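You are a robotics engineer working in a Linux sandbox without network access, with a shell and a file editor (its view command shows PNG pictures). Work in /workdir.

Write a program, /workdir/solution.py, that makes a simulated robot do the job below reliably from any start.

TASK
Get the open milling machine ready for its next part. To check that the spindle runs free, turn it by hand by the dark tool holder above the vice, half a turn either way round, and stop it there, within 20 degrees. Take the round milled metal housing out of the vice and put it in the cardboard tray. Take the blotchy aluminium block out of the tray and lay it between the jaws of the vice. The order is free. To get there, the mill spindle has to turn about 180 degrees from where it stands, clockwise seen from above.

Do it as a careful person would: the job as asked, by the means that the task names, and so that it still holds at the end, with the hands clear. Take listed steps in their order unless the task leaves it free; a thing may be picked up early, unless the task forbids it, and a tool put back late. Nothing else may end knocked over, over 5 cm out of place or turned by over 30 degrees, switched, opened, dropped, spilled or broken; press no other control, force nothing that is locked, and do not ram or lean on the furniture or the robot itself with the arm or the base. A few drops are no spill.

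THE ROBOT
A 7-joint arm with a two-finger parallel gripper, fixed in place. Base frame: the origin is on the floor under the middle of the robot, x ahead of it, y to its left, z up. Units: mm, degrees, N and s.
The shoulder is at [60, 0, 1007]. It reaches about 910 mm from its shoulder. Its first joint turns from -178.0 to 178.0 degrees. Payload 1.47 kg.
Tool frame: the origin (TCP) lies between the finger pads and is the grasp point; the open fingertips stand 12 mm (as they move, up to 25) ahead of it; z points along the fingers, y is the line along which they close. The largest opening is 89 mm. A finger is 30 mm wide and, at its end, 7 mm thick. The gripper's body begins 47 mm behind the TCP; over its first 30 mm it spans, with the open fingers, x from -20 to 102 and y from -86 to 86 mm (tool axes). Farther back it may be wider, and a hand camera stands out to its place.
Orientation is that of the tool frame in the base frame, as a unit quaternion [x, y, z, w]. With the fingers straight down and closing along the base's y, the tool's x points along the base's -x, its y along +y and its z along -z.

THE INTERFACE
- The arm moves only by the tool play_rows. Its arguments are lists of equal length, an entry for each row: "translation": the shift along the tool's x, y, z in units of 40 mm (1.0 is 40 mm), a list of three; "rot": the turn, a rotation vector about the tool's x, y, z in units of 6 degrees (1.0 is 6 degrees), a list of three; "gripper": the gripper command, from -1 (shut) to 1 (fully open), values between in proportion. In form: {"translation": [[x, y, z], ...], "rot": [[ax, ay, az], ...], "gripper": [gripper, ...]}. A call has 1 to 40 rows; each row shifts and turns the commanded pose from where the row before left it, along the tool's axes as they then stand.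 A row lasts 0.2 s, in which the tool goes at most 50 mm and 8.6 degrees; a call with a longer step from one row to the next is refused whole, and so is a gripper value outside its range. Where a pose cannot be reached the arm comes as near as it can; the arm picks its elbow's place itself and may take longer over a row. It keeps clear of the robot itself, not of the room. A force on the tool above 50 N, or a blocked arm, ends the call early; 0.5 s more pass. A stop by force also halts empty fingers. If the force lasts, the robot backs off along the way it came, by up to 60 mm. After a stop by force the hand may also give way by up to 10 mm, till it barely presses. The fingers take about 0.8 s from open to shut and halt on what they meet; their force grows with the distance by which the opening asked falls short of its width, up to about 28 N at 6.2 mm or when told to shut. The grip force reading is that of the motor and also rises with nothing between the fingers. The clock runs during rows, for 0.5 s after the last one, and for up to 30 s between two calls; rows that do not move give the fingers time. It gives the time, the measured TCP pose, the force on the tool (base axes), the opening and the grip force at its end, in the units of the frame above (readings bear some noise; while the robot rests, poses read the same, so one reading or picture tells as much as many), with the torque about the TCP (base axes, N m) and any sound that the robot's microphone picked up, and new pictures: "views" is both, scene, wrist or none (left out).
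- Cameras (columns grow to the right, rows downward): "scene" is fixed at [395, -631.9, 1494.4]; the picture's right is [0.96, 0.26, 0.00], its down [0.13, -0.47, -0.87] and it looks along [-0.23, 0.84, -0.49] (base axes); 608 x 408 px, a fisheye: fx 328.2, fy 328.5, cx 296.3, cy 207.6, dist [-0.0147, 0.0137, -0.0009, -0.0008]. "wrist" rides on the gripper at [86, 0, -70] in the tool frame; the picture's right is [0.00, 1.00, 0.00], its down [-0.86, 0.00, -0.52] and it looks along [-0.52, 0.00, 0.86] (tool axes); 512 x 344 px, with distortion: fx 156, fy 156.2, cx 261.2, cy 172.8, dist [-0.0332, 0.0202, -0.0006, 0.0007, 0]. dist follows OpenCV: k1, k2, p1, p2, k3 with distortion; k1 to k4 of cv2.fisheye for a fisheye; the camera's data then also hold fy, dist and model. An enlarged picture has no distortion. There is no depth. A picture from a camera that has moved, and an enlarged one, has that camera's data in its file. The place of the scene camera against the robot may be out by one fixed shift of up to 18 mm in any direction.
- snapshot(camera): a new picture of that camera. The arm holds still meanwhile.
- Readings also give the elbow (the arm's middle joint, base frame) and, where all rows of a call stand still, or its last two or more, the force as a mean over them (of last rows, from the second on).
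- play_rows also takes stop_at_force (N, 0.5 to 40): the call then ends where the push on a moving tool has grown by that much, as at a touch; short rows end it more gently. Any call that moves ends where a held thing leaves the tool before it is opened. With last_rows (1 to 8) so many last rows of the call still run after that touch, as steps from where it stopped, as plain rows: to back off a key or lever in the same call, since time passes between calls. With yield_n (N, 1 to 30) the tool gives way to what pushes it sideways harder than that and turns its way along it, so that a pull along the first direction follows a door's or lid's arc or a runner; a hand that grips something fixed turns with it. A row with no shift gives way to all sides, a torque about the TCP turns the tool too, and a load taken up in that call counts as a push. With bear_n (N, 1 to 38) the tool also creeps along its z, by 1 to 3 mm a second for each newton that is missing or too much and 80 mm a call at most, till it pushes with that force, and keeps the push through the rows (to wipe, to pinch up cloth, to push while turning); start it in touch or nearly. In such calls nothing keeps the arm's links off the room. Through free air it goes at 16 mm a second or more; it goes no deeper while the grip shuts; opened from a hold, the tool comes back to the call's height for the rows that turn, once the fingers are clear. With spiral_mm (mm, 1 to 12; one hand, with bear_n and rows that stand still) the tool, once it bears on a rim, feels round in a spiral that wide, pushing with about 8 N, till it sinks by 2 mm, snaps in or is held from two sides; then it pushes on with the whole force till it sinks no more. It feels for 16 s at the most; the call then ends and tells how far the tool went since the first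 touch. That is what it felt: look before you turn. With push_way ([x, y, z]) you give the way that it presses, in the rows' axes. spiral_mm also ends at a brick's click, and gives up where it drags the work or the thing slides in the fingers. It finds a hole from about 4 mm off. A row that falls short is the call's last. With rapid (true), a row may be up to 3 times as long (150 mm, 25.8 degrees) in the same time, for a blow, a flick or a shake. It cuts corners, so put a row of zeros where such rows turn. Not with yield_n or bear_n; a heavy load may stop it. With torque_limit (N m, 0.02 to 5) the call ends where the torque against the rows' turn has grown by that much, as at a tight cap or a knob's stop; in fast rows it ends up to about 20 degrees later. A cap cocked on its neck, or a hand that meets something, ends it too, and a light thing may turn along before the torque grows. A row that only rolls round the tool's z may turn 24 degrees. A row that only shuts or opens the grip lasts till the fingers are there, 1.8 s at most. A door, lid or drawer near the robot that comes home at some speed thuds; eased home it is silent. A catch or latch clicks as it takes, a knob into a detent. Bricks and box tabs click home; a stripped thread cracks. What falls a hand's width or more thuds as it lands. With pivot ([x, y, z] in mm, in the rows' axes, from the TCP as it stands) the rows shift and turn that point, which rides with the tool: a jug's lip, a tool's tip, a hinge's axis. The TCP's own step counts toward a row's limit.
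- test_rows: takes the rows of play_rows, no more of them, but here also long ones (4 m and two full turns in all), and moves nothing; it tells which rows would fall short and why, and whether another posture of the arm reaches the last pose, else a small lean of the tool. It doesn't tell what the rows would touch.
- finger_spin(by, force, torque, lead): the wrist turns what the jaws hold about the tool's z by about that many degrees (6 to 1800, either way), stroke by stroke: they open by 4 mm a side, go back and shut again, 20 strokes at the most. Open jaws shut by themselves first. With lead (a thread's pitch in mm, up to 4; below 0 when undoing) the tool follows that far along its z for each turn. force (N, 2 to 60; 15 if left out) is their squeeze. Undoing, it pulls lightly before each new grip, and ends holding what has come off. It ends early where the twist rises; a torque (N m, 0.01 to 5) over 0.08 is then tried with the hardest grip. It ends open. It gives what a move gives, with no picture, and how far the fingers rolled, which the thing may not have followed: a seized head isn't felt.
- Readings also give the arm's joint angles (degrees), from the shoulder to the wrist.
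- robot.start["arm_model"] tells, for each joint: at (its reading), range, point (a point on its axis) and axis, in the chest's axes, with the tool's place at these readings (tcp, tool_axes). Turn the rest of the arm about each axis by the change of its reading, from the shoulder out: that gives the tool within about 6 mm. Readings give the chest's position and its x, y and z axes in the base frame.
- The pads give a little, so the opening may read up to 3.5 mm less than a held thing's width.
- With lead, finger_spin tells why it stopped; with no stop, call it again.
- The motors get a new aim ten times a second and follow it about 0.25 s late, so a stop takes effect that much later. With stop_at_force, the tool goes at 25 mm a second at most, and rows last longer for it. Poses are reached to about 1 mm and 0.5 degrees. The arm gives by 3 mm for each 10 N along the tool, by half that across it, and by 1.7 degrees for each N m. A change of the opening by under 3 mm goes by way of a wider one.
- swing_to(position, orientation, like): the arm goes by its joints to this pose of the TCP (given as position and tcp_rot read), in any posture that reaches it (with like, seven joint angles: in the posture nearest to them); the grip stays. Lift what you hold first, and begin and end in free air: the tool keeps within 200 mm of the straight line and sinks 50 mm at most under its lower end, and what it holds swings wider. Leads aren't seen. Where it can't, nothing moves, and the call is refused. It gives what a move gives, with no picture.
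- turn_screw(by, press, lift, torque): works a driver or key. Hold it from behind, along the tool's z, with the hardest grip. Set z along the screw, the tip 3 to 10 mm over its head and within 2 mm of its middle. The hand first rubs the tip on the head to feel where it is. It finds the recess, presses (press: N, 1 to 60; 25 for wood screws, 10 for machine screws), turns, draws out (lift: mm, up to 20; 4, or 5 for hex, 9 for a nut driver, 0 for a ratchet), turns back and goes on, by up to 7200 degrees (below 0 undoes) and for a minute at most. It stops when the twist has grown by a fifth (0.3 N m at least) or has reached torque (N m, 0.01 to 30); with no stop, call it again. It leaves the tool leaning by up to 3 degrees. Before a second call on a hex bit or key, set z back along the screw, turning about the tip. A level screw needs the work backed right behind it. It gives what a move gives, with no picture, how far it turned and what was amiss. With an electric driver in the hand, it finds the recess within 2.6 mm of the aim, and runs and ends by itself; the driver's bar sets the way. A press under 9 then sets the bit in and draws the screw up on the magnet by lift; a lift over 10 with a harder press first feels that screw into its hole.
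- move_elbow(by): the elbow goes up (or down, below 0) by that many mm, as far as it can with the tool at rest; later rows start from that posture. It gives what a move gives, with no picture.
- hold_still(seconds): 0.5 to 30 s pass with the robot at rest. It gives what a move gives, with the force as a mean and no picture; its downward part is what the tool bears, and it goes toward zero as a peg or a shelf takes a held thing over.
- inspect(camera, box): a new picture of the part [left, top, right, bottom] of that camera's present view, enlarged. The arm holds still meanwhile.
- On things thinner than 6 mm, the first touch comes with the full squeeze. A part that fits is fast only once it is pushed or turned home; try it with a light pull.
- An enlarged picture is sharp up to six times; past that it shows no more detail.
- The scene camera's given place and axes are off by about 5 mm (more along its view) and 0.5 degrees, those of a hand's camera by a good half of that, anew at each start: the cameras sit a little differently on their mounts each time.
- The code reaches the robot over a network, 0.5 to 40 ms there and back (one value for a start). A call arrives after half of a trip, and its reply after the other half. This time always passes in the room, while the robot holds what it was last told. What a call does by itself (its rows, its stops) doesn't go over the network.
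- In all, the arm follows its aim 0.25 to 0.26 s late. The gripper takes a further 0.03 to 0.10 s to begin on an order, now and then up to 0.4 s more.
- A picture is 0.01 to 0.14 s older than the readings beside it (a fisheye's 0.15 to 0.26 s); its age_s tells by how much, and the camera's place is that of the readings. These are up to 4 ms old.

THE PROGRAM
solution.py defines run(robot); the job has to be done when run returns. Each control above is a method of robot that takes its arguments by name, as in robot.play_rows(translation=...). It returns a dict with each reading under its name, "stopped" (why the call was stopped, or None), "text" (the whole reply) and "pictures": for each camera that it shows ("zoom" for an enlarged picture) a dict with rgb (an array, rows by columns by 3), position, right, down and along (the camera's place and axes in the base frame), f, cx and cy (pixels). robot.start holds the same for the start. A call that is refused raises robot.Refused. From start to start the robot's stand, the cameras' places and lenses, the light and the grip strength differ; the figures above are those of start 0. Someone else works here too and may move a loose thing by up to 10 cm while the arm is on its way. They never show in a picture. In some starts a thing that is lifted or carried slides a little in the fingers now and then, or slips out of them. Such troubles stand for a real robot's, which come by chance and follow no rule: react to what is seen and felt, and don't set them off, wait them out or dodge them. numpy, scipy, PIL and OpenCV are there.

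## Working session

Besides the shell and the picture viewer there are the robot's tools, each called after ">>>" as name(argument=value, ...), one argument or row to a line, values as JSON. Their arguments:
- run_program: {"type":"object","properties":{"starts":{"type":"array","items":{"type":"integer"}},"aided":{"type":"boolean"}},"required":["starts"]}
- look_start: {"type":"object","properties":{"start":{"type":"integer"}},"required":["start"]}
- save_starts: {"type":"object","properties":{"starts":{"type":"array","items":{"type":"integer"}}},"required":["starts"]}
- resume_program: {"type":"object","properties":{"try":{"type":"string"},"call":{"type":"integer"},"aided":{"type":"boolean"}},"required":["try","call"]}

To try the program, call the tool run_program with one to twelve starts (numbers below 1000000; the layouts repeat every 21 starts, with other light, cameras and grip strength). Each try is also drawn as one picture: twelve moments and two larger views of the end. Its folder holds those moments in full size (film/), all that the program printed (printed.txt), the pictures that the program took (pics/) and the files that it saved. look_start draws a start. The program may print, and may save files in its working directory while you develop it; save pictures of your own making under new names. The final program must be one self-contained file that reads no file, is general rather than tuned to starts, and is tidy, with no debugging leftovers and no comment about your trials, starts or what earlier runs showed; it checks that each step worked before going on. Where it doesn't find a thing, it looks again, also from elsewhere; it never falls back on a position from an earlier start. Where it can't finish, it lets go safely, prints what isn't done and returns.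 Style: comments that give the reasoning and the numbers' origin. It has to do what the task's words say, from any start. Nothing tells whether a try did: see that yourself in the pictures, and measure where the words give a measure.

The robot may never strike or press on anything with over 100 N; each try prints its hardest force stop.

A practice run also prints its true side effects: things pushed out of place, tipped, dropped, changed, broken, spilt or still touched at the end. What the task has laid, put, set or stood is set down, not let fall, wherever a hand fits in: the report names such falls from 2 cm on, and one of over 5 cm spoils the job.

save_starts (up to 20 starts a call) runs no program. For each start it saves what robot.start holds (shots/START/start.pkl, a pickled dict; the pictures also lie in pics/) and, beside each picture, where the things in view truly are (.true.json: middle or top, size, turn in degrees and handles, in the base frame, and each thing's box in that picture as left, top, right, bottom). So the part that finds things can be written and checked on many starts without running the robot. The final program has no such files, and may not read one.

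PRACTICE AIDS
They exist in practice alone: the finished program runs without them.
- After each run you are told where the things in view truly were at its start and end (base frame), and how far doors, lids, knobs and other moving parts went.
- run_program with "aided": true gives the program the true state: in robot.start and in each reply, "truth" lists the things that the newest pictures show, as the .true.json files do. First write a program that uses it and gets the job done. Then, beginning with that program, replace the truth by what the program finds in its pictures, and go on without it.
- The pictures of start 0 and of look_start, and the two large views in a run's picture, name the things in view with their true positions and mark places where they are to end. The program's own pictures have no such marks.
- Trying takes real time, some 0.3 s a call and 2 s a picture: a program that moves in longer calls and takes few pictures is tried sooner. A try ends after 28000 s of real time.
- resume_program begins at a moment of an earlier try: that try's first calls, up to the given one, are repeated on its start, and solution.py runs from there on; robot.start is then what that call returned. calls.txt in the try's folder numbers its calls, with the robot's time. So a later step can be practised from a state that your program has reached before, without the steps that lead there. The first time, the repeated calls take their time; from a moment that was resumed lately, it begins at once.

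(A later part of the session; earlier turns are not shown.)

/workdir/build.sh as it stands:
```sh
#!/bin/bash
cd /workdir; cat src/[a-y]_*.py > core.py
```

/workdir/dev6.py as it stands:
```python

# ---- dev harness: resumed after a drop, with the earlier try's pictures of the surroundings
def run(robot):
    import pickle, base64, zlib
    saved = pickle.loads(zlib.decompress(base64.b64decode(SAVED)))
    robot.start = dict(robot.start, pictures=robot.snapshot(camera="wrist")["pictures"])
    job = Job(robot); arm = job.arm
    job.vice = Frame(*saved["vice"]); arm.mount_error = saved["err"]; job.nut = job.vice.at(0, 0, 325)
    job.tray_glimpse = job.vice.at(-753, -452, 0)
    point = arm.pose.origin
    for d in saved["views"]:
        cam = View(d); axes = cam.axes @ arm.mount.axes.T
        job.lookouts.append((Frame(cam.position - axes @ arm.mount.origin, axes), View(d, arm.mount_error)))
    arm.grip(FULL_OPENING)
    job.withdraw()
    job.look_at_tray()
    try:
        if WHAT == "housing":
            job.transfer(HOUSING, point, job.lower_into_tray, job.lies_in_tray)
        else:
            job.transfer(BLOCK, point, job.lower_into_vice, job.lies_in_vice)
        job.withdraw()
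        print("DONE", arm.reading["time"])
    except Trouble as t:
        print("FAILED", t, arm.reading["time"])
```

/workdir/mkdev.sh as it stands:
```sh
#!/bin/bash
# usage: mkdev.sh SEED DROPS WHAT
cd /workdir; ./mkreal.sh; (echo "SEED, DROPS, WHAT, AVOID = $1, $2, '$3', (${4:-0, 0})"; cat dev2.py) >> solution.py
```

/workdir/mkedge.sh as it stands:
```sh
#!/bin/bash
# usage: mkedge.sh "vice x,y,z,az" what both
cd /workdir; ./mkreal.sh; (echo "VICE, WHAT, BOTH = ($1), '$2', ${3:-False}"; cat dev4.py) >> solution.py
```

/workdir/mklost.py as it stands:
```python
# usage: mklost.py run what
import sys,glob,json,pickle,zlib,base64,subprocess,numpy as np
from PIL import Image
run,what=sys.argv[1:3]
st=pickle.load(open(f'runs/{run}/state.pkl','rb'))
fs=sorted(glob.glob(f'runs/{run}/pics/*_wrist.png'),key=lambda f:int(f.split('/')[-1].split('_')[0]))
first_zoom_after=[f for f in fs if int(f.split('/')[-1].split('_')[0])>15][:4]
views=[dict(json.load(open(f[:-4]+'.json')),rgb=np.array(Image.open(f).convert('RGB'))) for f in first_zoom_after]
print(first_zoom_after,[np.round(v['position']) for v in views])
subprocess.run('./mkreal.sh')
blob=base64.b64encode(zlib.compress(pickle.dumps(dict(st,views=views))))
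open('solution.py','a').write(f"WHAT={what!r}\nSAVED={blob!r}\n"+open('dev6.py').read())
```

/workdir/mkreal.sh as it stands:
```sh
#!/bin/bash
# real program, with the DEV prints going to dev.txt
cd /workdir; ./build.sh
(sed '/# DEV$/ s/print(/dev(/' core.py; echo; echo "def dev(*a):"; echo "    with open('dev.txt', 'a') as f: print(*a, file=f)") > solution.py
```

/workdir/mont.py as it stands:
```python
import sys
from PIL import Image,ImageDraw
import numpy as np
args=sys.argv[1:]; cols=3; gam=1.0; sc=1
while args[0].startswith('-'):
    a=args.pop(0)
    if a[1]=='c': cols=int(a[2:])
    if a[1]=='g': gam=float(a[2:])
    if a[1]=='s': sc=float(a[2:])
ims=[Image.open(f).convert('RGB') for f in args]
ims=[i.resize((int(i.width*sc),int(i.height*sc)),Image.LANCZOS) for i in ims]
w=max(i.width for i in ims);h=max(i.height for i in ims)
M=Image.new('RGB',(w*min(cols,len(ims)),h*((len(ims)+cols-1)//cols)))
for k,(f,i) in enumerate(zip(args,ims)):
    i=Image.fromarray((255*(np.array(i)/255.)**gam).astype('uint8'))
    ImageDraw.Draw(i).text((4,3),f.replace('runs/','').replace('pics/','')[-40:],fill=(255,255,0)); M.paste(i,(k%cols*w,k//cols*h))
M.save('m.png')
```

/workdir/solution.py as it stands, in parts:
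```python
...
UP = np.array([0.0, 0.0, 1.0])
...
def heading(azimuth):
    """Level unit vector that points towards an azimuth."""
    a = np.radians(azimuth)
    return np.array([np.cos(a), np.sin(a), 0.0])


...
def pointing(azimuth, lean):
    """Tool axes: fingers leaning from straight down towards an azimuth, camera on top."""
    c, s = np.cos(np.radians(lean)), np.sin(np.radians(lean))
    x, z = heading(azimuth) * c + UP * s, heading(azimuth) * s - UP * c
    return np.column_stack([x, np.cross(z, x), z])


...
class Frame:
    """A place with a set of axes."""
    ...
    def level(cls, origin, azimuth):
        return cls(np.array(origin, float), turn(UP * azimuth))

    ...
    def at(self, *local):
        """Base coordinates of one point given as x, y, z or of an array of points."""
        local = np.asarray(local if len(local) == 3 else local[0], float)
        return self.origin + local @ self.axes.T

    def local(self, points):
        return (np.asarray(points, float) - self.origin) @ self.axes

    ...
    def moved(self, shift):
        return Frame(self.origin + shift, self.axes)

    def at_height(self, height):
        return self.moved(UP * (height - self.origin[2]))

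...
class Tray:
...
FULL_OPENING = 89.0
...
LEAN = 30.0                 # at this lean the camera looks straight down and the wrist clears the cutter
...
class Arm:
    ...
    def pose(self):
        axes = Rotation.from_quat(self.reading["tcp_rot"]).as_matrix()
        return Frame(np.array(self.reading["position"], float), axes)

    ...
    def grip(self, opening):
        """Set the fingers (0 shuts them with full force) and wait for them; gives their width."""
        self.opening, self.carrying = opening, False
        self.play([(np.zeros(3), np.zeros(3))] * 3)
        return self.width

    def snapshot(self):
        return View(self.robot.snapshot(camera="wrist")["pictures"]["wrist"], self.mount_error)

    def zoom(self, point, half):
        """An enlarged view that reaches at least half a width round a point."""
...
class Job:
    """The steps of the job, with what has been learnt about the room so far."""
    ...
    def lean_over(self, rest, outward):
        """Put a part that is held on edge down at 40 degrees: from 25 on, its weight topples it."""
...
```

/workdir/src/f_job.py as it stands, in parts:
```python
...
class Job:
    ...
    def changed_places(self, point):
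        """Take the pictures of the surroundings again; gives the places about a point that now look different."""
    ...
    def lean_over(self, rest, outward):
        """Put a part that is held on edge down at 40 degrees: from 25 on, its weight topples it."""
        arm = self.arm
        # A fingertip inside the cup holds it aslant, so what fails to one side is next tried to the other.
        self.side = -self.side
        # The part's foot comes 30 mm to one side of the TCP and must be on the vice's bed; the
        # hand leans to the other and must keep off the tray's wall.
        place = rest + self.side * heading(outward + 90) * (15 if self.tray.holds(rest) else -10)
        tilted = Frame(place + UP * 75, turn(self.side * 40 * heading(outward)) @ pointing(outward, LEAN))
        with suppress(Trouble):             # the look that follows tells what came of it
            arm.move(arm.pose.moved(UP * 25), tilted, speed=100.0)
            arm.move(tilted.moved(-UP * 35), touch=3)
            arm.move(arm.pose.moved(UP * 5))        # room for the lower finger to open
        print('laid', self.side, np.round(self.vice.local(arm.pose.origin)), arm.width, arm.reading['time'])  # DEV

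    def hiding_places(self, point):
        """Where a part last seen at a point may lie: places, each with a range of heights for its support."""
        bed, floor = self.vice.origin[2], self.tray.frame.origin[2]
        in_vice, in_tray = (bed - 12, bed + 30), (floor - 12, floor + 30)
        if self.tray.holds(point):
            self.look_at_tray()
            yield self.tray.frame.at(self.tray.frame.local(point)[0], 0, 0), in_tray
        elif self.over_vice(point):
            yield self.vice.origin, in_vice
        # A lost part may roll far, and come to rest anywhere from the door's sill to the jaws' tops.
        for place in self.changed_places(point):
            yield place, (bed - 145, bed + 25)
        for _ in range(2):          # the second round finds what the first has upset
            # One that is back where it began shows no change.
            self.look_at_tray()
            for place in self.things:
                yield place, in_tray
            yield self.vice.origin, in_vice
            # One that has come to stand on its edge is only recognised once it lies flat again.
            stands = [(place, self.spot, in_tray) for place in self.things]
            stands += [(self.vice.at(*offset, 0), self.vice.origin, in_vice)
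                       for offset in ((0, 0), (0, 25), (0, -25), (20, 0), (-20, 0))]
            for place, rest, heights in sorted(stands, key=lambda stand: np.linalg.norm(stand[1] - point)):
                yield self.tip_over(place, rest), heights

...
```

```bash
cd /workdir && awk '$0 ~ /(29[0-9]|30[0-9]|31[0-9]|32[0-2])\.[0-9]/' runs/059_start40/calls.txt | cut -c1-170 | head -50; cat pic.py
```

```text
213 291.4 s play_rows
214 292.1 s play_rows
215 292.1 s inspect
216 292.5 s inspect
217 293.9 s inspect
218 294.1 s inspect
219 294.4 s inspect
220 294.6 s inspect
221 294.8 s inspect
222 295.1 s inspect
223 295.3 s inspect
224 295.6 s inspect
225 297.1 s play_rows
226 298.8 s play_rows
227 300.5 s play_rows
228 302.0 s play_rows
229 302.9 s play_rows
230 305.3 s play_rows
231 306.9 s play_rows
232 309.1 s play_rows
233 311.9 s play_rows
234 313.5 s play_rows
235 314.3 s play_rows
236 316.0 s play_rows
237 316.9 s play_rows
238 319.0 s play_rows
239 319.7 s play_rows
240 319.7 s inspect
241 320.1 s inspect
242 321.4 s inspect
243 321.6 s inspect
244 321.9 s inspect
245 322.1 s inspect
246 322.4 s inspect
247 322.6 s inspect
248 322.9 s inspect
# pic.py run:time[:k] ... -> montage of the k-th picture taken at or after that time
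import sys,glob,subprocess
out=[];opts=[a for a in sys.argv[1:] if a[0]=='-']
for a in sys.argv[1:]:
    if a[0]=='-': continue
    run,t,*k=a.split(':'); k=int(k[0]) if k else 0
    calls=[l.split() for l in open(f'runs/{run}/calls.txt')]
    ts=[float(c[1]) for c in calls if c[3] in('inspect','snapshot')]
    fs=sorted(f for f in glob.glob(f'runs/{run}/pics/*.png') if '/000_' not in f)
    ts=ts[len(ts)-len(fs):]
    i=[j for j,x in enumerate(ts) if x>=float(t)-0.05][k]; out.append(fs[i])
subprocess.run(['python','mont.py',*opts,*out]); print(out)
```

```bash
cd /workdir && python pic.py -s0.7 059_start40:292:0 059_start40:292:1 059_start40:319.7:0 059_start40:319.7:1
```

```text
['runs/059_start40/pics/247_zoom.png', 'runs/059_start40/pics/248_zoom.png', 'runs/059_start40/pics/274_zoom.png', 'runs/059_start40/pics/275_zoom.png']
```

View /workdir/m.png

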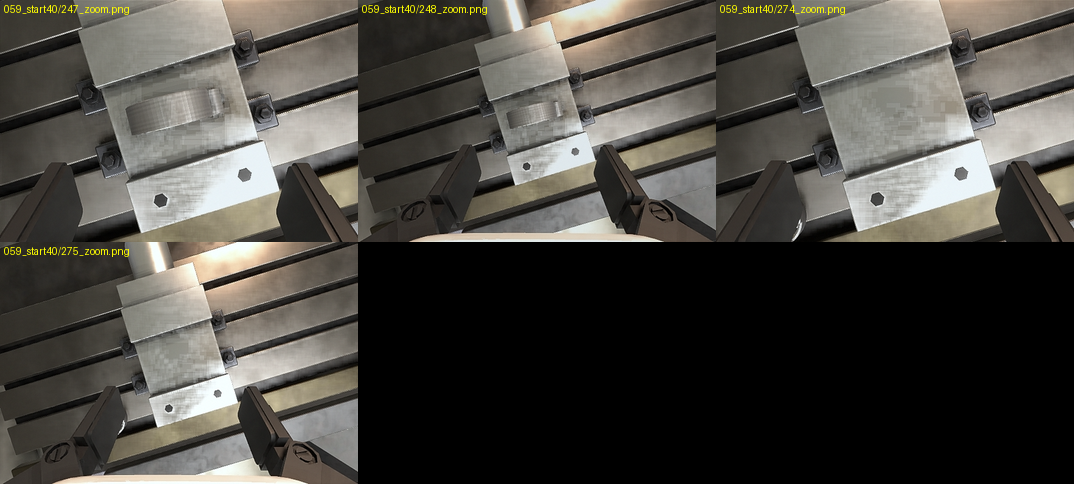

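```bash
cd /workdir && python - <<'E'
p='src/f_job.py'; s=open(p).read()
s=s.replace('''        # A lost part may roll far, and come to rest anywhere from the door's sill to the jaws' tops.
        for place in self.changed_places(point):
            yield place, (bed - 145, bed + 25)
        for _ in range(2):          # the second round finds what the first has upset
''','''        for _ in range(2):          # the second round finds what the first has upset
            # A lost part may roll far, and come to rest anywhere from the door's sill to the jaws' tops.
            for place in self.changed_places(point):
                yield place, (bed - 145, bed + 25)
''')
open(p,'w').write(s)
E
python mklost.py 056_start40 housing
```

```text
['runs/056_start40/pics/021_wrist.png', 'runs/056_start40/pics/025_wrist.png', 'runs/056_start40/pics/028_wrist.png', 'runs/056_start40/pics/032_wrist.png'] [array([ 182.,  390., 1227.]), array([ 464.,  389., 1226.]), array([ 601.,  148., 1226.]), array([ 606., -130., 1226.])]
```

>>> resume_program(
  try="056_start40",
  call=100,
)

```text
start 40: the program ran to its end; ended at 660 s after 500 calls; force stops 0; side effects: none; picture: runs/060_start40/film.png
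truly, at the start (base frame, mm): mill spindle middle [250.0, 610.0, 1273.0], turned to 0.0 degrees (shut 0.0, open 360.0); milled metal housing middle [250.0, 603.0, 944.0], turned -90.0 degrees; cardboard tray middle [701.0, -143.0, 886.0], turned -91.0 degrees; tarnished aluminium block middle [671.0, -143.0, 873.0], turned -90.0 degrees; machine vice top [250.0, 610.0, 930.0], turned -90.0 degrees
truly, at the end (base frame, mm): mill spindle middle [250.0, 610.0, 1273.0], turned to 0.0 degrees (shut 0.0, open 360.0); cardboard tray middle [701.0, -143.0, 886.0], turned -91.0 degrees; tarnished aluminium block middle [671.0, -143.0, 873.0], turned -90.0 degrees; console run button middle [600.0, 40.0, 940.0], slid to -0.0 (shut 0.0, open 2.0); aluminium block middle [610.0, -309.0, 908.0], turned -90.0 degrees; aluminium block middle [667.0, -310.0, 908.0], turned -90.0 degrees; aluminium block middle [610.0, -310.0, 889.0], turned -90.0 degrees; aluminium block middle [667.0, -309.0, 889.0], turned -90.0 degrees; aluminium block middle [553.0, -309.0, 908.0], turned -90.0 degrees; aluminium block middle [724.0, -310.0, 908.0], turned -90.0 degrees; aluminium block middle [610.0, -310.0, 870.0], turned -90.0 degrees; aluminium block middle [667.0, -309.0, 870.0], turned -90.0 degrees; aluminium block middle [553.0, -309.0, 889.0], turned -90.0 degrees; aluminium block middle [724.0, -310.0, 889.0], turned -90.0 degrees; aluminium block middle [553.0, -309.0, 870.0], turned -90.0 degrees; aluminium block middle [724.0, -309.0, 870.0], turned -90.0 degrees
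truly, parts that move: mill spindle turns from 0 (shut) to 360 (open) degrees: 0 at the start, 0 to 0 on the way, 0 at the end; vice jaw slides from 0 (shut) to 19 (open) mm: 0 at the start, 0 to 0 on the way, 0 at the end; console run button slides from 0 (shut) to 2 (open) mm: -0 at the start, -0 to -0 on the way, -0 at the end; vice valve turns from 0 (shut) to 90 (open) degrees: 0 at the start, 0 to 0 on the way, 0 at the end; cycle start button slides from 0 (shut) to 4 (open) mm: -0 at the start, -0 to -0 on the way, -0 at the end; program dial turns from 0 (shut) to 90 (open) degrees: 0 at the start, 0 to 0 on the way, 0 at the end; work light switch turns from 0 (shut) to 90 (open) degrees: 0 at the start, 0 to 0 on the way, 0 at the end; coolant reservoir lid turns from 0 (shut) to 92 (open) degrees: -0 at the start, -0 to -0 on the way, -0 at the end
Trying again: the fingers have no room round the housing
FAILED the housing was not found 656.8
```

```bash
cd /workdir && grep -v examine runs/060_start40/dev.txt | cut -c1-200
```

```text
tray [-753. -450.  -65.] 436
things [[-753.0, -419.0, -65.0]]
changes [(-119, -299, -80, 0.87), (17, -5, 20, 0.39), (-175, -454, -80, 0.25), (-134, -144, 40, 0.24), (-90, -500, -20, 0.19), (-35, -585, -120, 0.16)]
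  confirm 0.9 miss 1.4 dz -11.8
found housing 50.4 [-103. -300.  -93.] -73 tilt 2 0.9 t 185.0
  stop [-101. -304.  -99.] 2 30 dz 3.8
grasp [-102. -305.  -92.] 1 53.6 0.81 dz 10.6
touch 6.3
changes [(13, -9, 40, 0.59), (-33, -434, -40, 0.29), (-108, -383, -120, 0.25), (72, -449, -120, 0.22), (-183, -333, -60, 0.22), (-293, -383, 0, 0.21), (-277, -313, 0, 0.2)]
  confirm 0.5 miss 0.9 dz -29.9
  confirm 0.61 miss 1.5 dz -27.4
found housing 17.0 [  12. -447.  -70.] 128 tilt 3 0.61 t 267.7
changes [(13, -12, 40, 0.61), (-43, -517, -60, 0.22), (-108, -377, -120, 0.22), (17, -547, -120, 0.22), (-187, -347, -60, 0.2), (-172, -207, -80, 0.2), (17, -472, -80, 0.18)]
  confirm 0.68 miss 7.7 dz 12.5
tray [-754. -450.  -64.] 435
things [[-753.0, -419.0, -64.0]]
tip 0 [ 0.  0. 57.] 49.4 386.4
tip -55 [ 0.  0. 57.] 16.8 394.9
laid 1 [-0. -9. 63.] 16.8 400.1
tip 0 [ 0. 25. 57.] 0.0 413.7
tip 0 [ -0. -25.  57.] 0.0 428.1
tip 0 [20. -0. 57.] 0.0 443.1
tip 0 [-20.   0.  57.] 0.0 456.4
tip 0 [-753. -419.   -7.] 0.3 476.6
changes [(13, -7, 20, 0.38), (78, -53, -80, 0.25), (7, -472, -80, 0.2), (-142, -327, 40, 0.16), (-187, -322, -60, 0.15)]
  confirm 0.62 miss 6.0 dz -9.5
tray [-754. -450.  -64.] 434
things [[-753.0, -419.0, -64.0]]
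tip 0 [ 0.  0. 57.] 0.2 577.9
tip 0 [ 0. 25. 57.] 0.0 590.9
tip 0 [ -0. -25.  57.] 0.1 604.5
tip 0 [20. -0. 57.] 0.2 617.7
tip 0 [-20.   0.  57.] 0.0 630.6
tip 0 [-753. -419.   -7.] 0.2 651.3
```

```bash
cd /workdir && awk '$2>=380 && $2<=404' runs/060_start40/calls.txt | grep -v inspect; cat dev4.py; cat dev5.py | head -40
```

```text
310 383.1 s play_rows
311 384.7 s play_rows
312 386.4 s play_rows
313 387.9 s play_rows
314 388.9 s play_rows
315 391.3 s play_rows
316 393.0 s play_rows
317 394.9 s play_rows
318 397.8 s play_rows
319 399.4 s play_rows
320 400.1 s play_rows
321 401.8 s play_rows
322 402.7 s play_rows

# ---- dev harness: resumed after a slip; practise the whole search
def run(robot):
    robot.start = dict(robot.start, pictures=robot.snapshot(camera="wrist")["pictures"])
    job = Job(robot); arm = job.arm
    job.vice = Frame.level(VICE[:3], VICE[3]); job.nut = job.vice.at(0, 0, 325)
    job.tray_glimpse = job.vice.at(-753, -452, 0)
    point = arm.pose.origin
    arm.grip(FULL_OPENING)
    job.withdraw()
    job.measure_vice()
    job.note_surroundings()
    job.look_at_tray()
    try:
        if WHAT == "housing":
            job.transfer(HOUSING, point, job.lower_into_tray, job.lies_in_tray)
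            if BOTH: job.load()
        else:
            job.transfer(BLOCK, point, job.lower_into_vice, job.lies_in_vice)
        job.withdraw()
        print("DONE", arm.reading["time"])
    except Trouble as t:
        print("FAILED", t, arm.reading["time"])

def run(robot):
    robot.start = dict(robot.start, pictures=robot.snapshot(camera="wrist")["pictures"])
    job = Job(robot); arm = job.arm; arm.opening = 0
    job.vice = Frame.level((250.4, 610.2, 929.4), 89.9); job.nut = job.vice.at(0, 0, 325)
    def shot(): arm.zoom(arm.pose.at(0, 0, 30), 60); print(np.round(job.vice.local(arm.pose.origin)), arm.width, arm.reading["ft_force"])
    shot()
    upright = arm.pose
    place = job.vice.origin + heading(upright.azimuth + 90) * -10
    tilted = Frame(place + UP * 75, turn(40 * heading(upright.azimuth)) @ upright.axes)
    arm.move(upright.moved(UP * 25), tilted, speed=100.0); shot()
    arm.move(tilted.moved(-UP * 35), touch=3); shot()
    arm.move(arm.pose.moved(UP * 5)); arm.grip(FULL_OPENING); shot()
    arm.move(arm.pose.moved(UP * 40), speed=100.0); shot()
```

```bash
cd /workdir && cat > dev7.py <<'E'

def run(robot):
    robot.start = dict(robot.start, pictures=robot.snapshot(camera="wrist")["pictures"])
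    job = Job(robot); arm = job.arm; arm.opening = 0
    job.vice = Frame.level((250.4, 610.2, 929.4), 89.9); job.nut = job.vice.at(0, 0, 325)
    job.tray = Tray(Frame.level(job.vice.at(-753, -452, -65), 0), 436)
    def shot(): arm.zoom(arm.pose.at(0, 0, 30), 75); print(np.round(job.vice.local(arm.pose.origin)), arm.width, arm.reading["ft_force"])
    plain = arm.move
    def move(*a, **k):
        r = plain(*a, **k); shot(); return r
    arm.move = move
    shot()
    job.side = SIDE
    job.lean_over(job.vice.origin, job.vice.azimuth)
    arm.grip(FULL_OPENING); shot()
    arm.move(arm.pose.at_height(job.travel_height), speed=100.0)
    arm.move(Frame(job.vice.at(-39, 0, 85), pointing(job.vice.azimuth, LEAN)))
E
./mkreal.sh; (echo "SIDE=-1"; cat dev7.py) >> solution.py
```

```text
(no output)
```

>>> resume_program(
  try="060_start40",
  call=317,
)

```text
start 40: the program ran to its end; ended at 405 s after 14 calls; force stops 0; side effects: none; picture: runs/061_start40/film.png
truly, at the start (base frame, mm): mill spindle middle [250.0, 610.0, 1273.0], turned to 0.0 degrees (shut 0.0, open 360.0); milled metal housing middle [250.0, 603.0, 944.0], turned -90.0 degrees; cardboard tray middle [701.0, -143.0, 886.0], turned -91.0 degrees; tarnished aluminium block middle [671.0, -143.0, 873.0], turned -90.0 degrees; machine vice top [250.0, 610.0, 930.0], turned -90.0 degrees
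truly, at the end (base frame, mm): mill spindle middle [250.0, 610.0, 1273.0], turned to 0.0 degrees (shut 0.0, open 360.0); milled metal housing middle [235.0, 613.0, 952.0], turned 104.0 degrees; cardboard tray middle [701.0, -143.0, 886.0], turned -91.0 degrees; tarnished aluminium block middle [671.0, -143.0, 873.0], turned -90.0 degrees; machine vice top [250.0, 610.0, 930.0], turned -90.0 degrees; vice jaw middle [250.0, 665.0, 935.0], slid to -0.0 (shut 0.0, open 19.0)
truly, parts that move: mill spindle turns from 0 (shut) to 360 (open) degrees: 0 at the start, 0 to 0 on the way, 0 at the end; vice jaw slides from 0 (shut) to 19 (open) mm: 0 at the start, 0 to 0 on the way, -0 at the end; console run button slides from 0 (shut) to 2 (open) mm: -0 at the start, -0 to -0 on the way, -0 at the end; vice valve turns from 0 (shut) to 90 (open) degrees: 0 at the start, 0 to 0 on the way, 0 at the end; cycle start button slides from 0 (shut) to 4 (open) mm: -0 at the start, -0 to -0 on the way, -0 at the end; program dial turns from 0 (shut) to 90 (open) degrees: 0 at the start, 0 to 0 on the way, 0 at the end; work light switch turns from 0 (shut) to 90 (open) degrees: 0 at the start, 0 to 0 on the way, 0 at the end; coolant reservoir lid turns from 0 (shut) to 92 (open) degrees: -0 at the start, -0 to -0 on the way, -0 at the end
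[ 0. -1. 56.] 16.3 [-0.4, -0.9, -0.1]
[ 1. -9. 76.] 16.3 [0.7, -0.3, 0.0]
[  0. -10.  58.] 16.3 [0.5, -0.5, 0.2]
[-0. -9. 63.] 16.3 [-0.4, 0.0, -0.5]
[-0. -9. 63.] 88.6 [0.3, -0.4, -1.0]
[ -1. -10.  84.] 88.6 [-0.2, -0.7, 0.6]
[-38.  -1.  85.] 88.6 [0.6, -0.7, 0.0]
```

```bash
cd /workdir && python mont.py -s0.8 $(ls runs/061_start40/pics/*zoom.png | tail -7)
```

```text
(no output)
```

View /workdir/m.png

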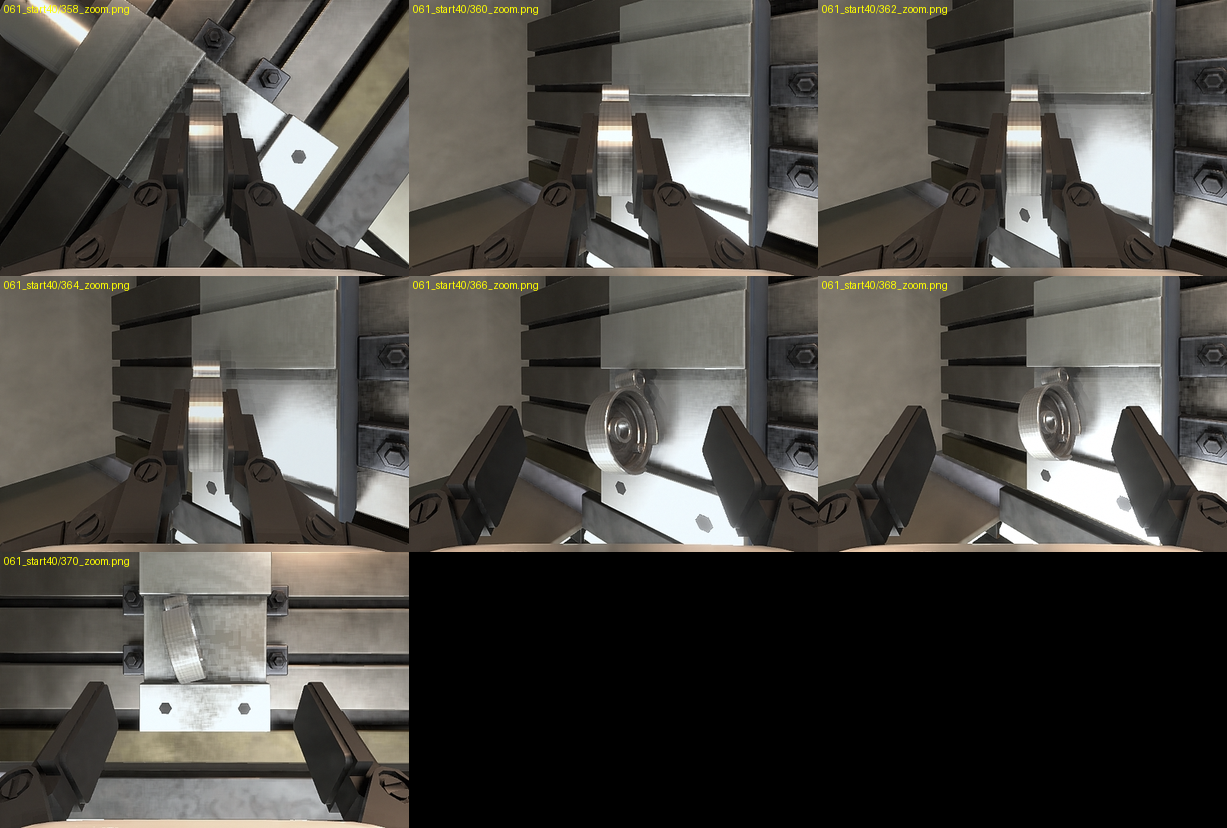

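```bash
cd /workdir && grep -H -B1 "^laid" runs/*/dev.txt | cut -c1-120; python - <<'E'
p='src/f_job.py'; s=open(p).read()
old=s[s.index("        with suppress(Trouble):             # the look that follows"):s.index("        print('laid'")]
new='''        with suppress(Trouble):             # the look that follows tells what came of it
            # With the foot on the ground the TCP is 49 mm up; on a jaw, it is tried farther out and in.
            for ahead in (0, -8, 8, -16, 16, 0):
                above = tilted.moved(ahead * heading(outward))
                arm.move(arm.pose.at_height(above.origin[2]), above, speed=100.0)
                arm.move(above.moved(-UP * 35), touch=3)
                print('  lean', ahead, np.round(self.vice.local(arm.pose.origin), 1))  # DEV
                if arm.pose.origin[2] < rest[2] + 53:
                    break
            arm.move(arm.pose.moved(UP * 5))        # room for the lower finger to open
'''
s=s.replace(old,new)
open(p,'w').write(s)
E
./mkreal.sh; (echo "SIDE=-1"; cat dev7.py) >> solution.py
```

```text
runs/050_start250/dev.txt-tip 0 [ 0.  0. 57.] 19.1 282.4
runs/050_start250/dev.txt:laid [ 0. 15. 58.] 18.9 286.3
--
runs/050_start250/dev.txt-tip 0 [-0. 25. 57.] 16.6 300.9
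runs/050_start250/dev.txt:laid [-0. 15. 52.] 16.6 304.9
--
runs/051_start250/dev.txt-tip 0 [ 0.  0. 57.] 19.5 244.4
runs/051_start250/dev.txt:laid [ -1. -10.  62.] 19.5 248.8
--
runs/051_start250/dev.txt-tip 0 [ 0. 25. 57.] 18.7 262.9
runs/051_start250/dev.txt:laid [ 1. -9. 60.] 18.7 267.6
--
runs/051_start250/dev.txt-tip 0 [ -0. -25.  57.] 16.5 281.1
runs/051_start250/dev.txt:laid [ -1. -10.  55.] 16.5 285.8
--
runs/054_start40/dev.txt-tip -55 [ 0.  0. 57.] 19.2 292.4
runs/054_start40/dev.txt:laid 1 [-9. -6. 64.] 19.2 296.8
--
runs/059_start40/dev.txt-tip -55 [ 0.  0. 57.] 16.7 309.1
runs/059_start40/dev.txt:laid 1 [ -1. -11.  63.] 16.7 314.3
--
runs/060_start40/dev.txt-tip -55 [ 0.  0. 57.] 16.8 394.9
runs/060_start40/dev.txt:laid 1 [-0. -9. 63.] 16.8 400.1
--
runs/061_start40/dev.txt:laid 1 [-0. -9. 63.] 16.3 400.2
```

>>> resume_program(
  try="060_start40",
  call=317,
)

```text
start 40: the program ran to its end; ended at 408 s after 18 calls; force stops 0; side effects: none; picture: runs/062_start40/film.png
truly, at the start (base frame, mm): mill spindle middle [250.0, 610.0, 1273.0], turned to 0.0 degrees (shut 0.0, open 360.0); milled metal housing middle [250.0, 603.0, 944.0], turned -90.0 degrees; cardboard tray middle [701.0, -143.0, 886.0], turned -91.0 degrees; tarnished aluminium block middle [671.0, -143.0, 873.0], turned -90.0 degrees; machine vice top [250.0, 610.0, 930.0], turned -90.0 degrees
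truly, at the end (base frame, mm): mill spindle middle [250.0, 610.0, 1273.0], turned to 0.0 degrees (shut 0.0, open 360.0); milled metal housing middle [249.0, 610.0, 938.0], turned 113.0 degrees; cardboard tray middle [701.0, -143.0, 886.0], turned -91.0 degrees; tarnished aluminium block middle [671.0, -143.0, 873.0], turned -90.0 degrees; machine vice top [250.0, 610.0, 930.0], turned -90.0 degrees; vice jaw middle [250.0, 665.0, 935.0], slid to 0.0 (shut 0.0, open 19.0)
truly, parts that move: mill spindle turns from 0 (shut) to 360 (open) degrees: 0 at the start, 0 to 0 on the way, 0 at the end; vice jaw slides from 0 (shut) to 19 (open) mm: 0 at the start, 0 to 0 on the way, 0 at the end
[ 0. -1. 56.] 16.3 [-0.4, -0.9, -0.1]
[ 1. -8. 76.] 16.3 [0.4, -0.6, 0.0]
[  0. -10.  58.] 16.3 [0.4, -0.5, 0.4]
[-7. -9. 74.] 16.3 [-0.4, 0.0, -0.5]
[ -9. -10.  49.] 16.3 [-0.5, -0.2, 0.8]
[ -9. -10.  54.] 16.3 [-0.3, -0.5, 0.1]
[ -9. -10.  54.] 89.3 [0.0, 0.1, 0.1]
[ -9. -11.  83.] 89.3 [0.8, -0.2, -0.2]
[-40.  -0.  87.] 89.3 [-0.9, -0.8, 0.8]
```

```bash
cd /workdir && for r in 048 049 050 051 052 053 054; do d=$(ls -d runs/${r}_*); echo $d $(ls $d/film | head -1) $(head -c 300 $d/printed.txt | tr '\n' '|'); grep -n -m1 snapshot $d/calls.txt | head -1; ls $d; done; for d in runs/047_start229 runs/047_start250; do grep -n -B1 -A1 hold_still $d/calls.txt; done; python mklost.py 056_start40 housing
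```

```text
runs/048_start229 00_0s.png Trying again: the part slipped out of the fingers|Trying again: the part slipped out of the fingers|Trying again: the part slipped out of the fingers|Trying again: the fingers have no room round the housing|Trying again: the fingers have no room round the housing|FAILED a move was stopped: stopped i
1:1 0.0 s snapshot
calls.txt
dev.txt
film
film.png
joints.txt
pics
printed.txt
solution.py
runs/049_start250 00_0s.png DONE 462.3|
1:1 0.0 s snapshot
calls.txt
dev.txt
film
film.png
joints.txt
pics
printed.txt
solution.py
runs/050_start250 00_135s.png DONE 361.0|
1:1 0.0 s snapshot
calls.txt
dev.txt
film
film.png
joints.txt
pics
printed.txt
solution.py
runs/051_start250 00_135s.png Trying again: the part slipped out of the fingers|Trying again: the part slipped out of the fingers|Trying again: the part slipped out of the fingers|Trying again: the housing is no longer where it was seen|Trying again: the hand touched something on its way to the housing|Trying again: the hand tou
1:1 0.0 s snapshot
calls.txt
dev.txt
film
film.png
joints.txt
pics
printed.txt
solution.py
1:1 0.0 s snapshot
calls.txt
film
film.png
joints.txt
pics
printed.txt
solution.py
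runs/053_start2 00_0s.png Trying again: the fingers did not close on the housing|DONE 360.8|
1:1 0.0 s snapshot
calls.txt
dev.txt
film
film.png
joints.txt
pics
printed.txt
solution.py
runs/054_start40 00_0s.png DONE 337.5|
1:1 0.0 s snapshot
calls.txt
dev.txt
film
film.png
joints.txt
pics
printed.txt
solution.py
88-88 127.6 s play_rows
89:89 128.8 s hold_still
90-90 130.7 s play_rows
102-102 127.8 s play_rows
103:103 128.9 s hold_still
104-104 130.8 s play_rows
['runs/056_start40/pics/021_wrist.png', 'runs/056_start40/pics/025_wrist.png', 'runs/056_start40/pics/028_wrist.png', 'runs/056_start40/pics/032_wrist.png'] [array([ 182.,  390., 1227.]), array([ 464.,  389., 1226.]), array([ 601.,  148., 1226.]), array([ 606., -130., 1226.])]
```

>>> resume_program(
  try="056_start40",
  call=100,
)

```text
start 40: the program ran to its end; ended at 415 s after 226 calls; force stops 0; side effects: none; picture: runs/063_start40/film.png
truly, at the start (base frame, mm): mill spindle middle [250.0, 610.0, 1273.0], turned to 0.0 degrees (shut 0.0, open 360.0); milled metal housing middle [250.0, 603.0, 944.0], turned -90.0 degrees; cardboard tray middle [701.0, -143.0, 886.0], turned -91.0 degrees; tarnished aluminium block middle [671.0, -143.0, 873.0], turned -90.0 degrees; machine vice top [250.0, 610.0, 930.0], turned -90.0 degrees
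truly, at the end (base frame, mm): mill spindle middle [250.0, 610.0, 1273.0], turned to 0.0 degrees (shut 0.0, open 360.0); milled metal housing middle [799.0, -137.0, 871.0], turned 36.0 degrees; cardboard tray middle [701.0, -143.0, 886.0], turned -91.0 degrees; tarnished aluminium block middle [671.0, -143.0, 873.0], turned -90.0 degrees; machine vice top [250.0, 610.0, 930.0], turned -90.0 degrees; vice valve middle [-150.0, 320.0, 1070.0], turned to 0.0 degrees (shut 0.0, open 90.0); cycle start button middle [-150.0, 325.0, 1290.0], slid to -0.0 (shut 0.0, open 4.0); vice jaw middle [250.0, 665.0, 935.0], slid to 0.0 (shut 0.0, open 19.0); program dial middle [-260.0, 319.0, 1165.0], turned to 0.0 degrees (shut 0.0, open 90.0); work light switch middle [-260.0, 318.0, 1060.0], turned to 0.0 degrees (shut 0.0, open 90.0); coolant reservoir lid middle [-150.0, 287.0, 826.0], turned to -0.0 degrees (shut 0.0, open 92.0)
truly, parts that move: mill spindle turns from 0 (shut) to 360 (open) degrees: 0 at the start, 0 to 0 on the way, 0 at the end; vice jaw slides from 0 (shut) to 19 (open) mm: 0 at the start, 0 to 0 on the way, 0 at the end; console run button slides from 0 (shut) to 2 (open) mm: -0 at the start, -0 to -0 on the way, -0 at the end; vice valve turns from 0 (shut) to 90 (open) degrees: 0 at the start, 0 to 0 on the way, 0 at the end; cycle start button slides from 0 (shut) to 4 (open) mm: -0 at the start, -0 to -0 on the way, -0 at the end; program dial turns from 0 (shut) to 90 (open) degrees: 0 at the start, 0 to 0 on the way, 0 at the end; work light switch turns from 0 (shut) to 90 (open) degrees: 0 at the start, 0 to 0 on the way, 0 at the end; coolant reservoir lid turns from 0 (shut) to 92 (open) degrees: -0 at the start, -0 to -0 on the way, -0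 at the end
DONE 414.5
```

```bash
cd /workdir && ./mkedge.sh "250,610,929,90" housing True
```

```text
(no output)
```

>>> resume_program(
  try="047_start229",
  call=90,
)

```text
start 229: the program ran to its end; ended at 629 s after 357 calls; force stops 0; side effects: none; picture: runs/064_start229/film.png
truly, at the start (base frame, mm): mill spindle middle [250.0, 610.0, 1273.0], turned to 0.0 degrees (shut 0.0, open 360.0); milled metal housing middle [250.0, 603.0, 944.0], turned -90.0 degrees; cardboard tray middle [701.0, -143.0, 886.0], turned -91.0 degrees; tarnished aluminium block middle [671.0, -143.0, 873.0], turned -90.0 degrees; machine vice top [250.0, 610.0, 930.0], turned -90.0 degrees
truly, at the end (base frame, mm): mill spindle middle [250.0, 610.0, 1271.0], turned to 181.4 degrees (shut 0.0, open 360.0); milled metal housing middle [780.0, -159.0, 871.0], turned -70.0 degrees; cardboard tray middle [701.0, -143.0, 886.0], turned -91.0 degrees; tarnished aluminium block middle [252.0, 610.0, 940.0], turned 0.0 degrees; machine vice top [250.0, 610.0, 930.0], turned -90.0 degrees; vice valve middle [-150.0, 320.0, 1070.0], turned to 0.0 degrees (shut 0.0, open 90.0); vice jaw middle [250.0, 665.0, 935.0], slid to 0.0 (shut 0.0, open 19.0); program dial middle [-260.0, 319.0, 1165.0], turned to 0.0 degrees (shut 0.0, open 90.0); work light switch middle [-260.0, 318.0, 1060.0], turned to 0.0 degrees (shut 0.0, open 90.0); coolant reservoir lid middle [-150.0, 287.0, 826.0], turned to -0.0 degrees (shut 0.0, open 92.0)
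truly, parts that move: mill spindle turns from 0 (shut) to 360 (open) degrees: 0 at the start, 0 to 181.4 on the way, 181.4 at the end; console run button slides from 0 (shut) to 2 (open) mm: -0 at the start, -0 to -0 on the way, -0 at the end; vice valve turns from 0 (shut) to 90 (open) degrees: 0 at the start, 0 to 0 on the way, 0 at the end; vice jaw slides from 0 (shut) to 19 (open) mm: 0 at the start, 0 to 0 on the way, 0 at the end; program dial turns from 0 (shut) to 90 (open) degrees: 0 at the start, 0 to 0 on the way, 0 at the end; work light switch turns from 0 (shut) to 90 (open) degrees: 0 at the start, 0 to 0 on the way, 0 at the end; coolant reservoir lid turns from 0 (shut) to 92 (open) degrees: -0 at the start, -0 to -0 on the way, -0 at the end; spindle head slides from 0 (shut) to 250 (open) mm: 0 at the start, 0 to 1.2 on the way, 1.2 at the end
Trying again: the part slipped out of the fingers
Trying again: the part slipped out of the fingers
Trying again: the part slipped out of the fingers
Trying again: the part slipped out of the fingers
Trying again: the hand touched something on its way to the housing
Trying again: the part slipped out of the fingers
DONE 628.8
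```

>>> resume_program(
  try="047_start250",
  call=104,
)

```text
start 250: the program ran to its end; ended at 404 s after 220 calls; force stops 0; side effects: none; picture: runs/065_start250/film.png
truly, at the start (base frame, mm): mill spindle middle [250.0, 610.0, 1273.0], turned to 0.0 degrees (shut 0.0, open 360.0); milled metal housing middle [250.0, 603.0, 944.0], turned -90.0 degrees; cardboard tray middle [701.0, -143.0, 886.0], turned -91.0 degrees; tarnished aluminium block middle [671.0, -142.0, 873.0], turned -90.0 degrees; machine vice top [250.0, 610.0, 930.0], turned -90.0 degrees; braided console lead middle [408.0, 44.0, 845.0]; console run button middle [600.0, 40.0, 940.0], slid to -0.0 (shut 0.0, open 2.0); screen console middle [524.0, 139.0, 902.0], turned -90.0 degrees
truly, at the end (base frame, mm): mill spindle middle [250.0, 610.0, 1272.0], turned to 180.3 degrees (shut 0.0, open 360.0); milled metal housing middle [781.0, -149.0, 871.0], turned -123.0 degrees; cardboard tray middle [701.0, -143.0, 886.0], turned -91.0 degrees; tarnished aluminium block middle [249.0, 611.0, 940.0], turned 0.0 degrees; machine vice top [250.0, 610.0, 930.0], turned -90.0 degrees; vice valve middle [-150.0, 320.0, 1070.0], turned to 0.0 degrees (shut 0.0, open 90.0); vice jaw middle [250.0, 665.0, 935.0], slid to 0.0 (shut 0.0, open 19.0); program dial middle [-260.0, 319.0, 1165.0], turned to 0.0 degrees (shut 0.0, open 90.0); coolant reservoir lid middle [-150.0, 287.0, 826.0], turned to -0.0 degrees (shut 0.0, open 92.0)
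truly, parts that move: mill spindle turns from 0 (shut) to 360 (open) degrees: 0 at the start, 0 to 180.3 on the way, 180.3 at the end; console run button slides from 0 (shut) to 2 (open) mm: -0 at the start, -0 to -0 on the way, -0 at the end; vice jaw slides from 0 (shut) to 19 (open) mm: 0 at the start, 0 to 0 on the way, 0 at the end; coolant reservoir lid turns from 0 (shut) to 92 (open) degrees: -0 at the start, -0 to -0 on the way, -0 at the end; spindle head slides from 0 (shut) to 250 (open) mm: 0 at the start, 0 to 0.9 on the way, 0.9 at the end; feed hold button slides from 0 (shut) to 4 (open) mm: -0 at the start, -0 to -0 on the way, -0 at the end; vice valve turns from 0 (shut) to 90 (open) degrees: 0 at the start, 0 to 0 on the way, 0 at the end; program dial turns from 0 (shut) to 90 (open) degrees: 0 at the start, 0 to 0 on the way, 0 at the end
Trying again: the part slipped out of the fingers
DONE 404.0
```

```bash
cd /workdir && grep -v examine runs/064_start229/dev.txt | cut -c1-150; echo; grep -v examine runs/065_start250/dev.txt | cut -c1-150
```

```text
vice [250.6 609.9 929.4] 89.8 5 0.14
tray [-750. -454.  -65.] 437
things [[-750.0, -423.0, -65.0]]
changes [(-39, -547, -80, 0.34), (-124, -438, -20, 0.25), (-109, -493, 0, 0.17), (-139, -343, 40, 0.17)]
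tray [-751. -454.  -64.] 436
things [[-750.0, -424.0, -64.0]]
tip 0 [ 0.  0. 57.] 16.5 266.3
  lean 0 [ 0.6 -9.8 48. ]
laid 1 [  0. -10.  53.] 16.5 271.2
  confirm 0.84 miss 0.2 dz -3.6
found housing 17.0 [ 3. -5. 15.] 145 tilt 1 0.84 t 278.2
  stop [ 4. -4. 25.] -15 30 dz -5.6
grasp [ 4. -5. 30.] -15 50.7 0.87 dz -0.3
at [ 4. -4. 78.]
  confirm 0.87 miss 0.0 dz -2.7
found housing 17.0 [ 7. -8. 16.] 146 tilt 0 0.87 t 312.6
  stop [ 9. -8. 25.] -13 30 dz -4.9
grasp [ 9. -8. 29.] -13 50.6 0.87 dz -0.3
at [ 7. -7. 85.]
  confirm 0.87 miss 0.6 dz 1.7
found housing 17.0 [  7. -11.  15.] 155 tilt 2 0.87 t 341.5
  stop [  9. -12.  25.] -16 30 dz -4.2
grasp [  9. -13.  30.] -16 50.9 0.87 dz 0.6
at [-164. -196.   83.]
changes [(-114, -216, -100, 0.95), (-15, 19, 20, 0.5), (-134, -101, 40, 0.27), (-38, -486, -100, 0.26), (-88, -511, -20, 0.26), (-3, -590, -120, 0.25)
  confirm 0.62 miss 0.2 dz -2.0
found housing 17.0 [-102. -207. -111.] -55 tilt 1 0.62 t 402.9
  stop [-114. -207.  -94.] -13 45 dz 5.3
grasp [-114. -207.  -89.] -13 49.6 0.79 dz 9.7
at [-113. -205.  -65.]
changes [(-113, -215, -100, 0.94), (-14, 16, 20, 0.46), (-348, -256, 40, 0.25), (-42, -539, -60, 0.19), (36, 71, -40, 0.19), (-292, -285, 20, 0.19), (
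  confirm 0.53 miss 0.1 dz 1.1
found housing 17.0 [-102. -206. -118.] -58 tilt 1 0.53 t 471.0
  stop [-112. -206.  -94.] -20 46 dz 12.2
changes [(-117, -211, -100, 0.94), (-13, 20, 20, 0.47), (-342, -252, 40, 0.39), (-65, -571, -100, 0.26), (-541, -277, -20, 0.25), (-56, -451, -60, 0.2
  confirm 0.65 miss 0.3 dz -4.9
found housing 17.0 [-101. -206. -113.] -60 tilt 1 0.65 t 530.0
  stop [-105. -215.  -99.] -7 30 dz 4.9
grasp [-104. -214.  -93.] -8 51.6 0.79 dz 10.6
touch 19.1
at [-739. -442.   86.]
tray [-751. -453.  -64.] 435
things [[-762.0, -526.0, -64.0], [-750.0, -424.0, -64.0]]
  confirm 0.89 miss 0.1 dz -2.4
found housing 17.0 [-760. -531.  -52.] -160 tilt 0 0.89 t 584.4
tray [-751. -453.  -65.] 436
things [[-762.0, -527.0, -65.0], [-750.0, -424.0, -65.0]]
  confirm 0.97 miss 0.1 dz 1.0
found block 19 [-751. -423.  -48.] 0 tilt 3 0.97 t 589.5
  stop [-749. -429.  -46.] -90 30 dz -5.5
grasp [-750. -428.  -40.] -90 63.5 0.96 dz 0.5
touch 5.0
  confirm 0.93 miss 0.1 dz -0.8
found block 19 [ 0. -2. 19.] -90 tilt 1 0.93 t 623.7

vice [250.5 610.2 929.2] 89.9 5 0.11
tray [-752. -454.  -66.] 437
things [[-782.0, -267.0, -66.0], [-751.0, -424.0, -66.0]]
changes [(-27, -463, -60, 0.16), (3, -518, -100, 0.16)]
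tray [-751. -453.  -66.] 437
things [[-751.0, -423.0, -66.0]]
  confirm 0.59 miss 1.0 dz -38.5
tip 0 [ 0.  0. 57.] 19.1 237.5
  lean 0 [  0.2 -10.   56.4]
  lean -8 [-8.4 -9.8 65.1]
  lean 8 [  8.5 -10.8  56.7]
  lean -16 [-16.1  -9.7  65. ]
  lean 16 [ 14.8 -10.4  60.2]
  lean 0 [-0.  -9.6 56.8]
laid 1 [-0. -9. 61.] 19.1 254.4
tip 0 [ 0. 25. 57.] 19.0 269.7
  lean 0 [-0.4 10.2 65.7]
  lean -8 [-8.1 10.  69.7]
  lean 8 [ 7.6 10.1 63.5]
  lean -16 [-15.6   9.5  70.1]
  lean 16 [16.   9.8 68.6]
  lean 0 [ 0.7 10.5 61.6]
laid -1 [ 1. 10. 67.] 12.6 285.1
  confirm 0.84 miss 0.3 dz -2.8
found housing 17.0 [  6. -13.  16.] -152 tilt 1 0.84 t 292.0
  stop [  7. -15.  25.] -13 30 dz -3.9
grasp [  6. -14.  29.] -13 50.6 0.89 dz 0.8
at [  3. -14.  87.]
  confirm 0.83 miss 0.0 dz -2.9
found housing 17.0 [  4. -12.  16.] -142 tilt 2 0.83 t 320.0
  stop [  7. -13.  25.] -19 30 dz -3.6
grasp [  7. -13.  29.] -19 50.6 0.87 dz 1.0
touch 3.5
tray [-752. -454.  -66.] 437
things [[-753.0, -532.0, -66.0], [-751.0, -424.0, -66.0]]
  confirm 0.96 miss 0.0 dz -0.3
found housing 17.0 [-751. -536.  -49.] 147 tilt 1 0.96 t 359.8
tray [-751. -453.  -66.] 436
things [[-753.0, -531.0, -66.0], [-751.0, -423.0, -66.0]]
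  confirm 0.97 miss 0.2 dz -0.4
found block 19 [-752. -423.  -48.] 0 tilt 3 0.97 t 365.2
  stop [-753. -426.  -46.] -90 30 dz -5.2
grasp [-752. -425.  -40.] -90 63.6 0.95 dz 0.9
touch 1.5
  confirm 0.95 miss 0.7 dz -0.3
found block 19 [ 1.  1. 20.] -90 tilt 2 0.95 t 399.2
```

```bash
cd /workdir && rm -rf src_bak5 && cp -r src src_bak5 && ./mkdev.sh 11 1 housing "-335, -225"
```

```text
(no output)
```

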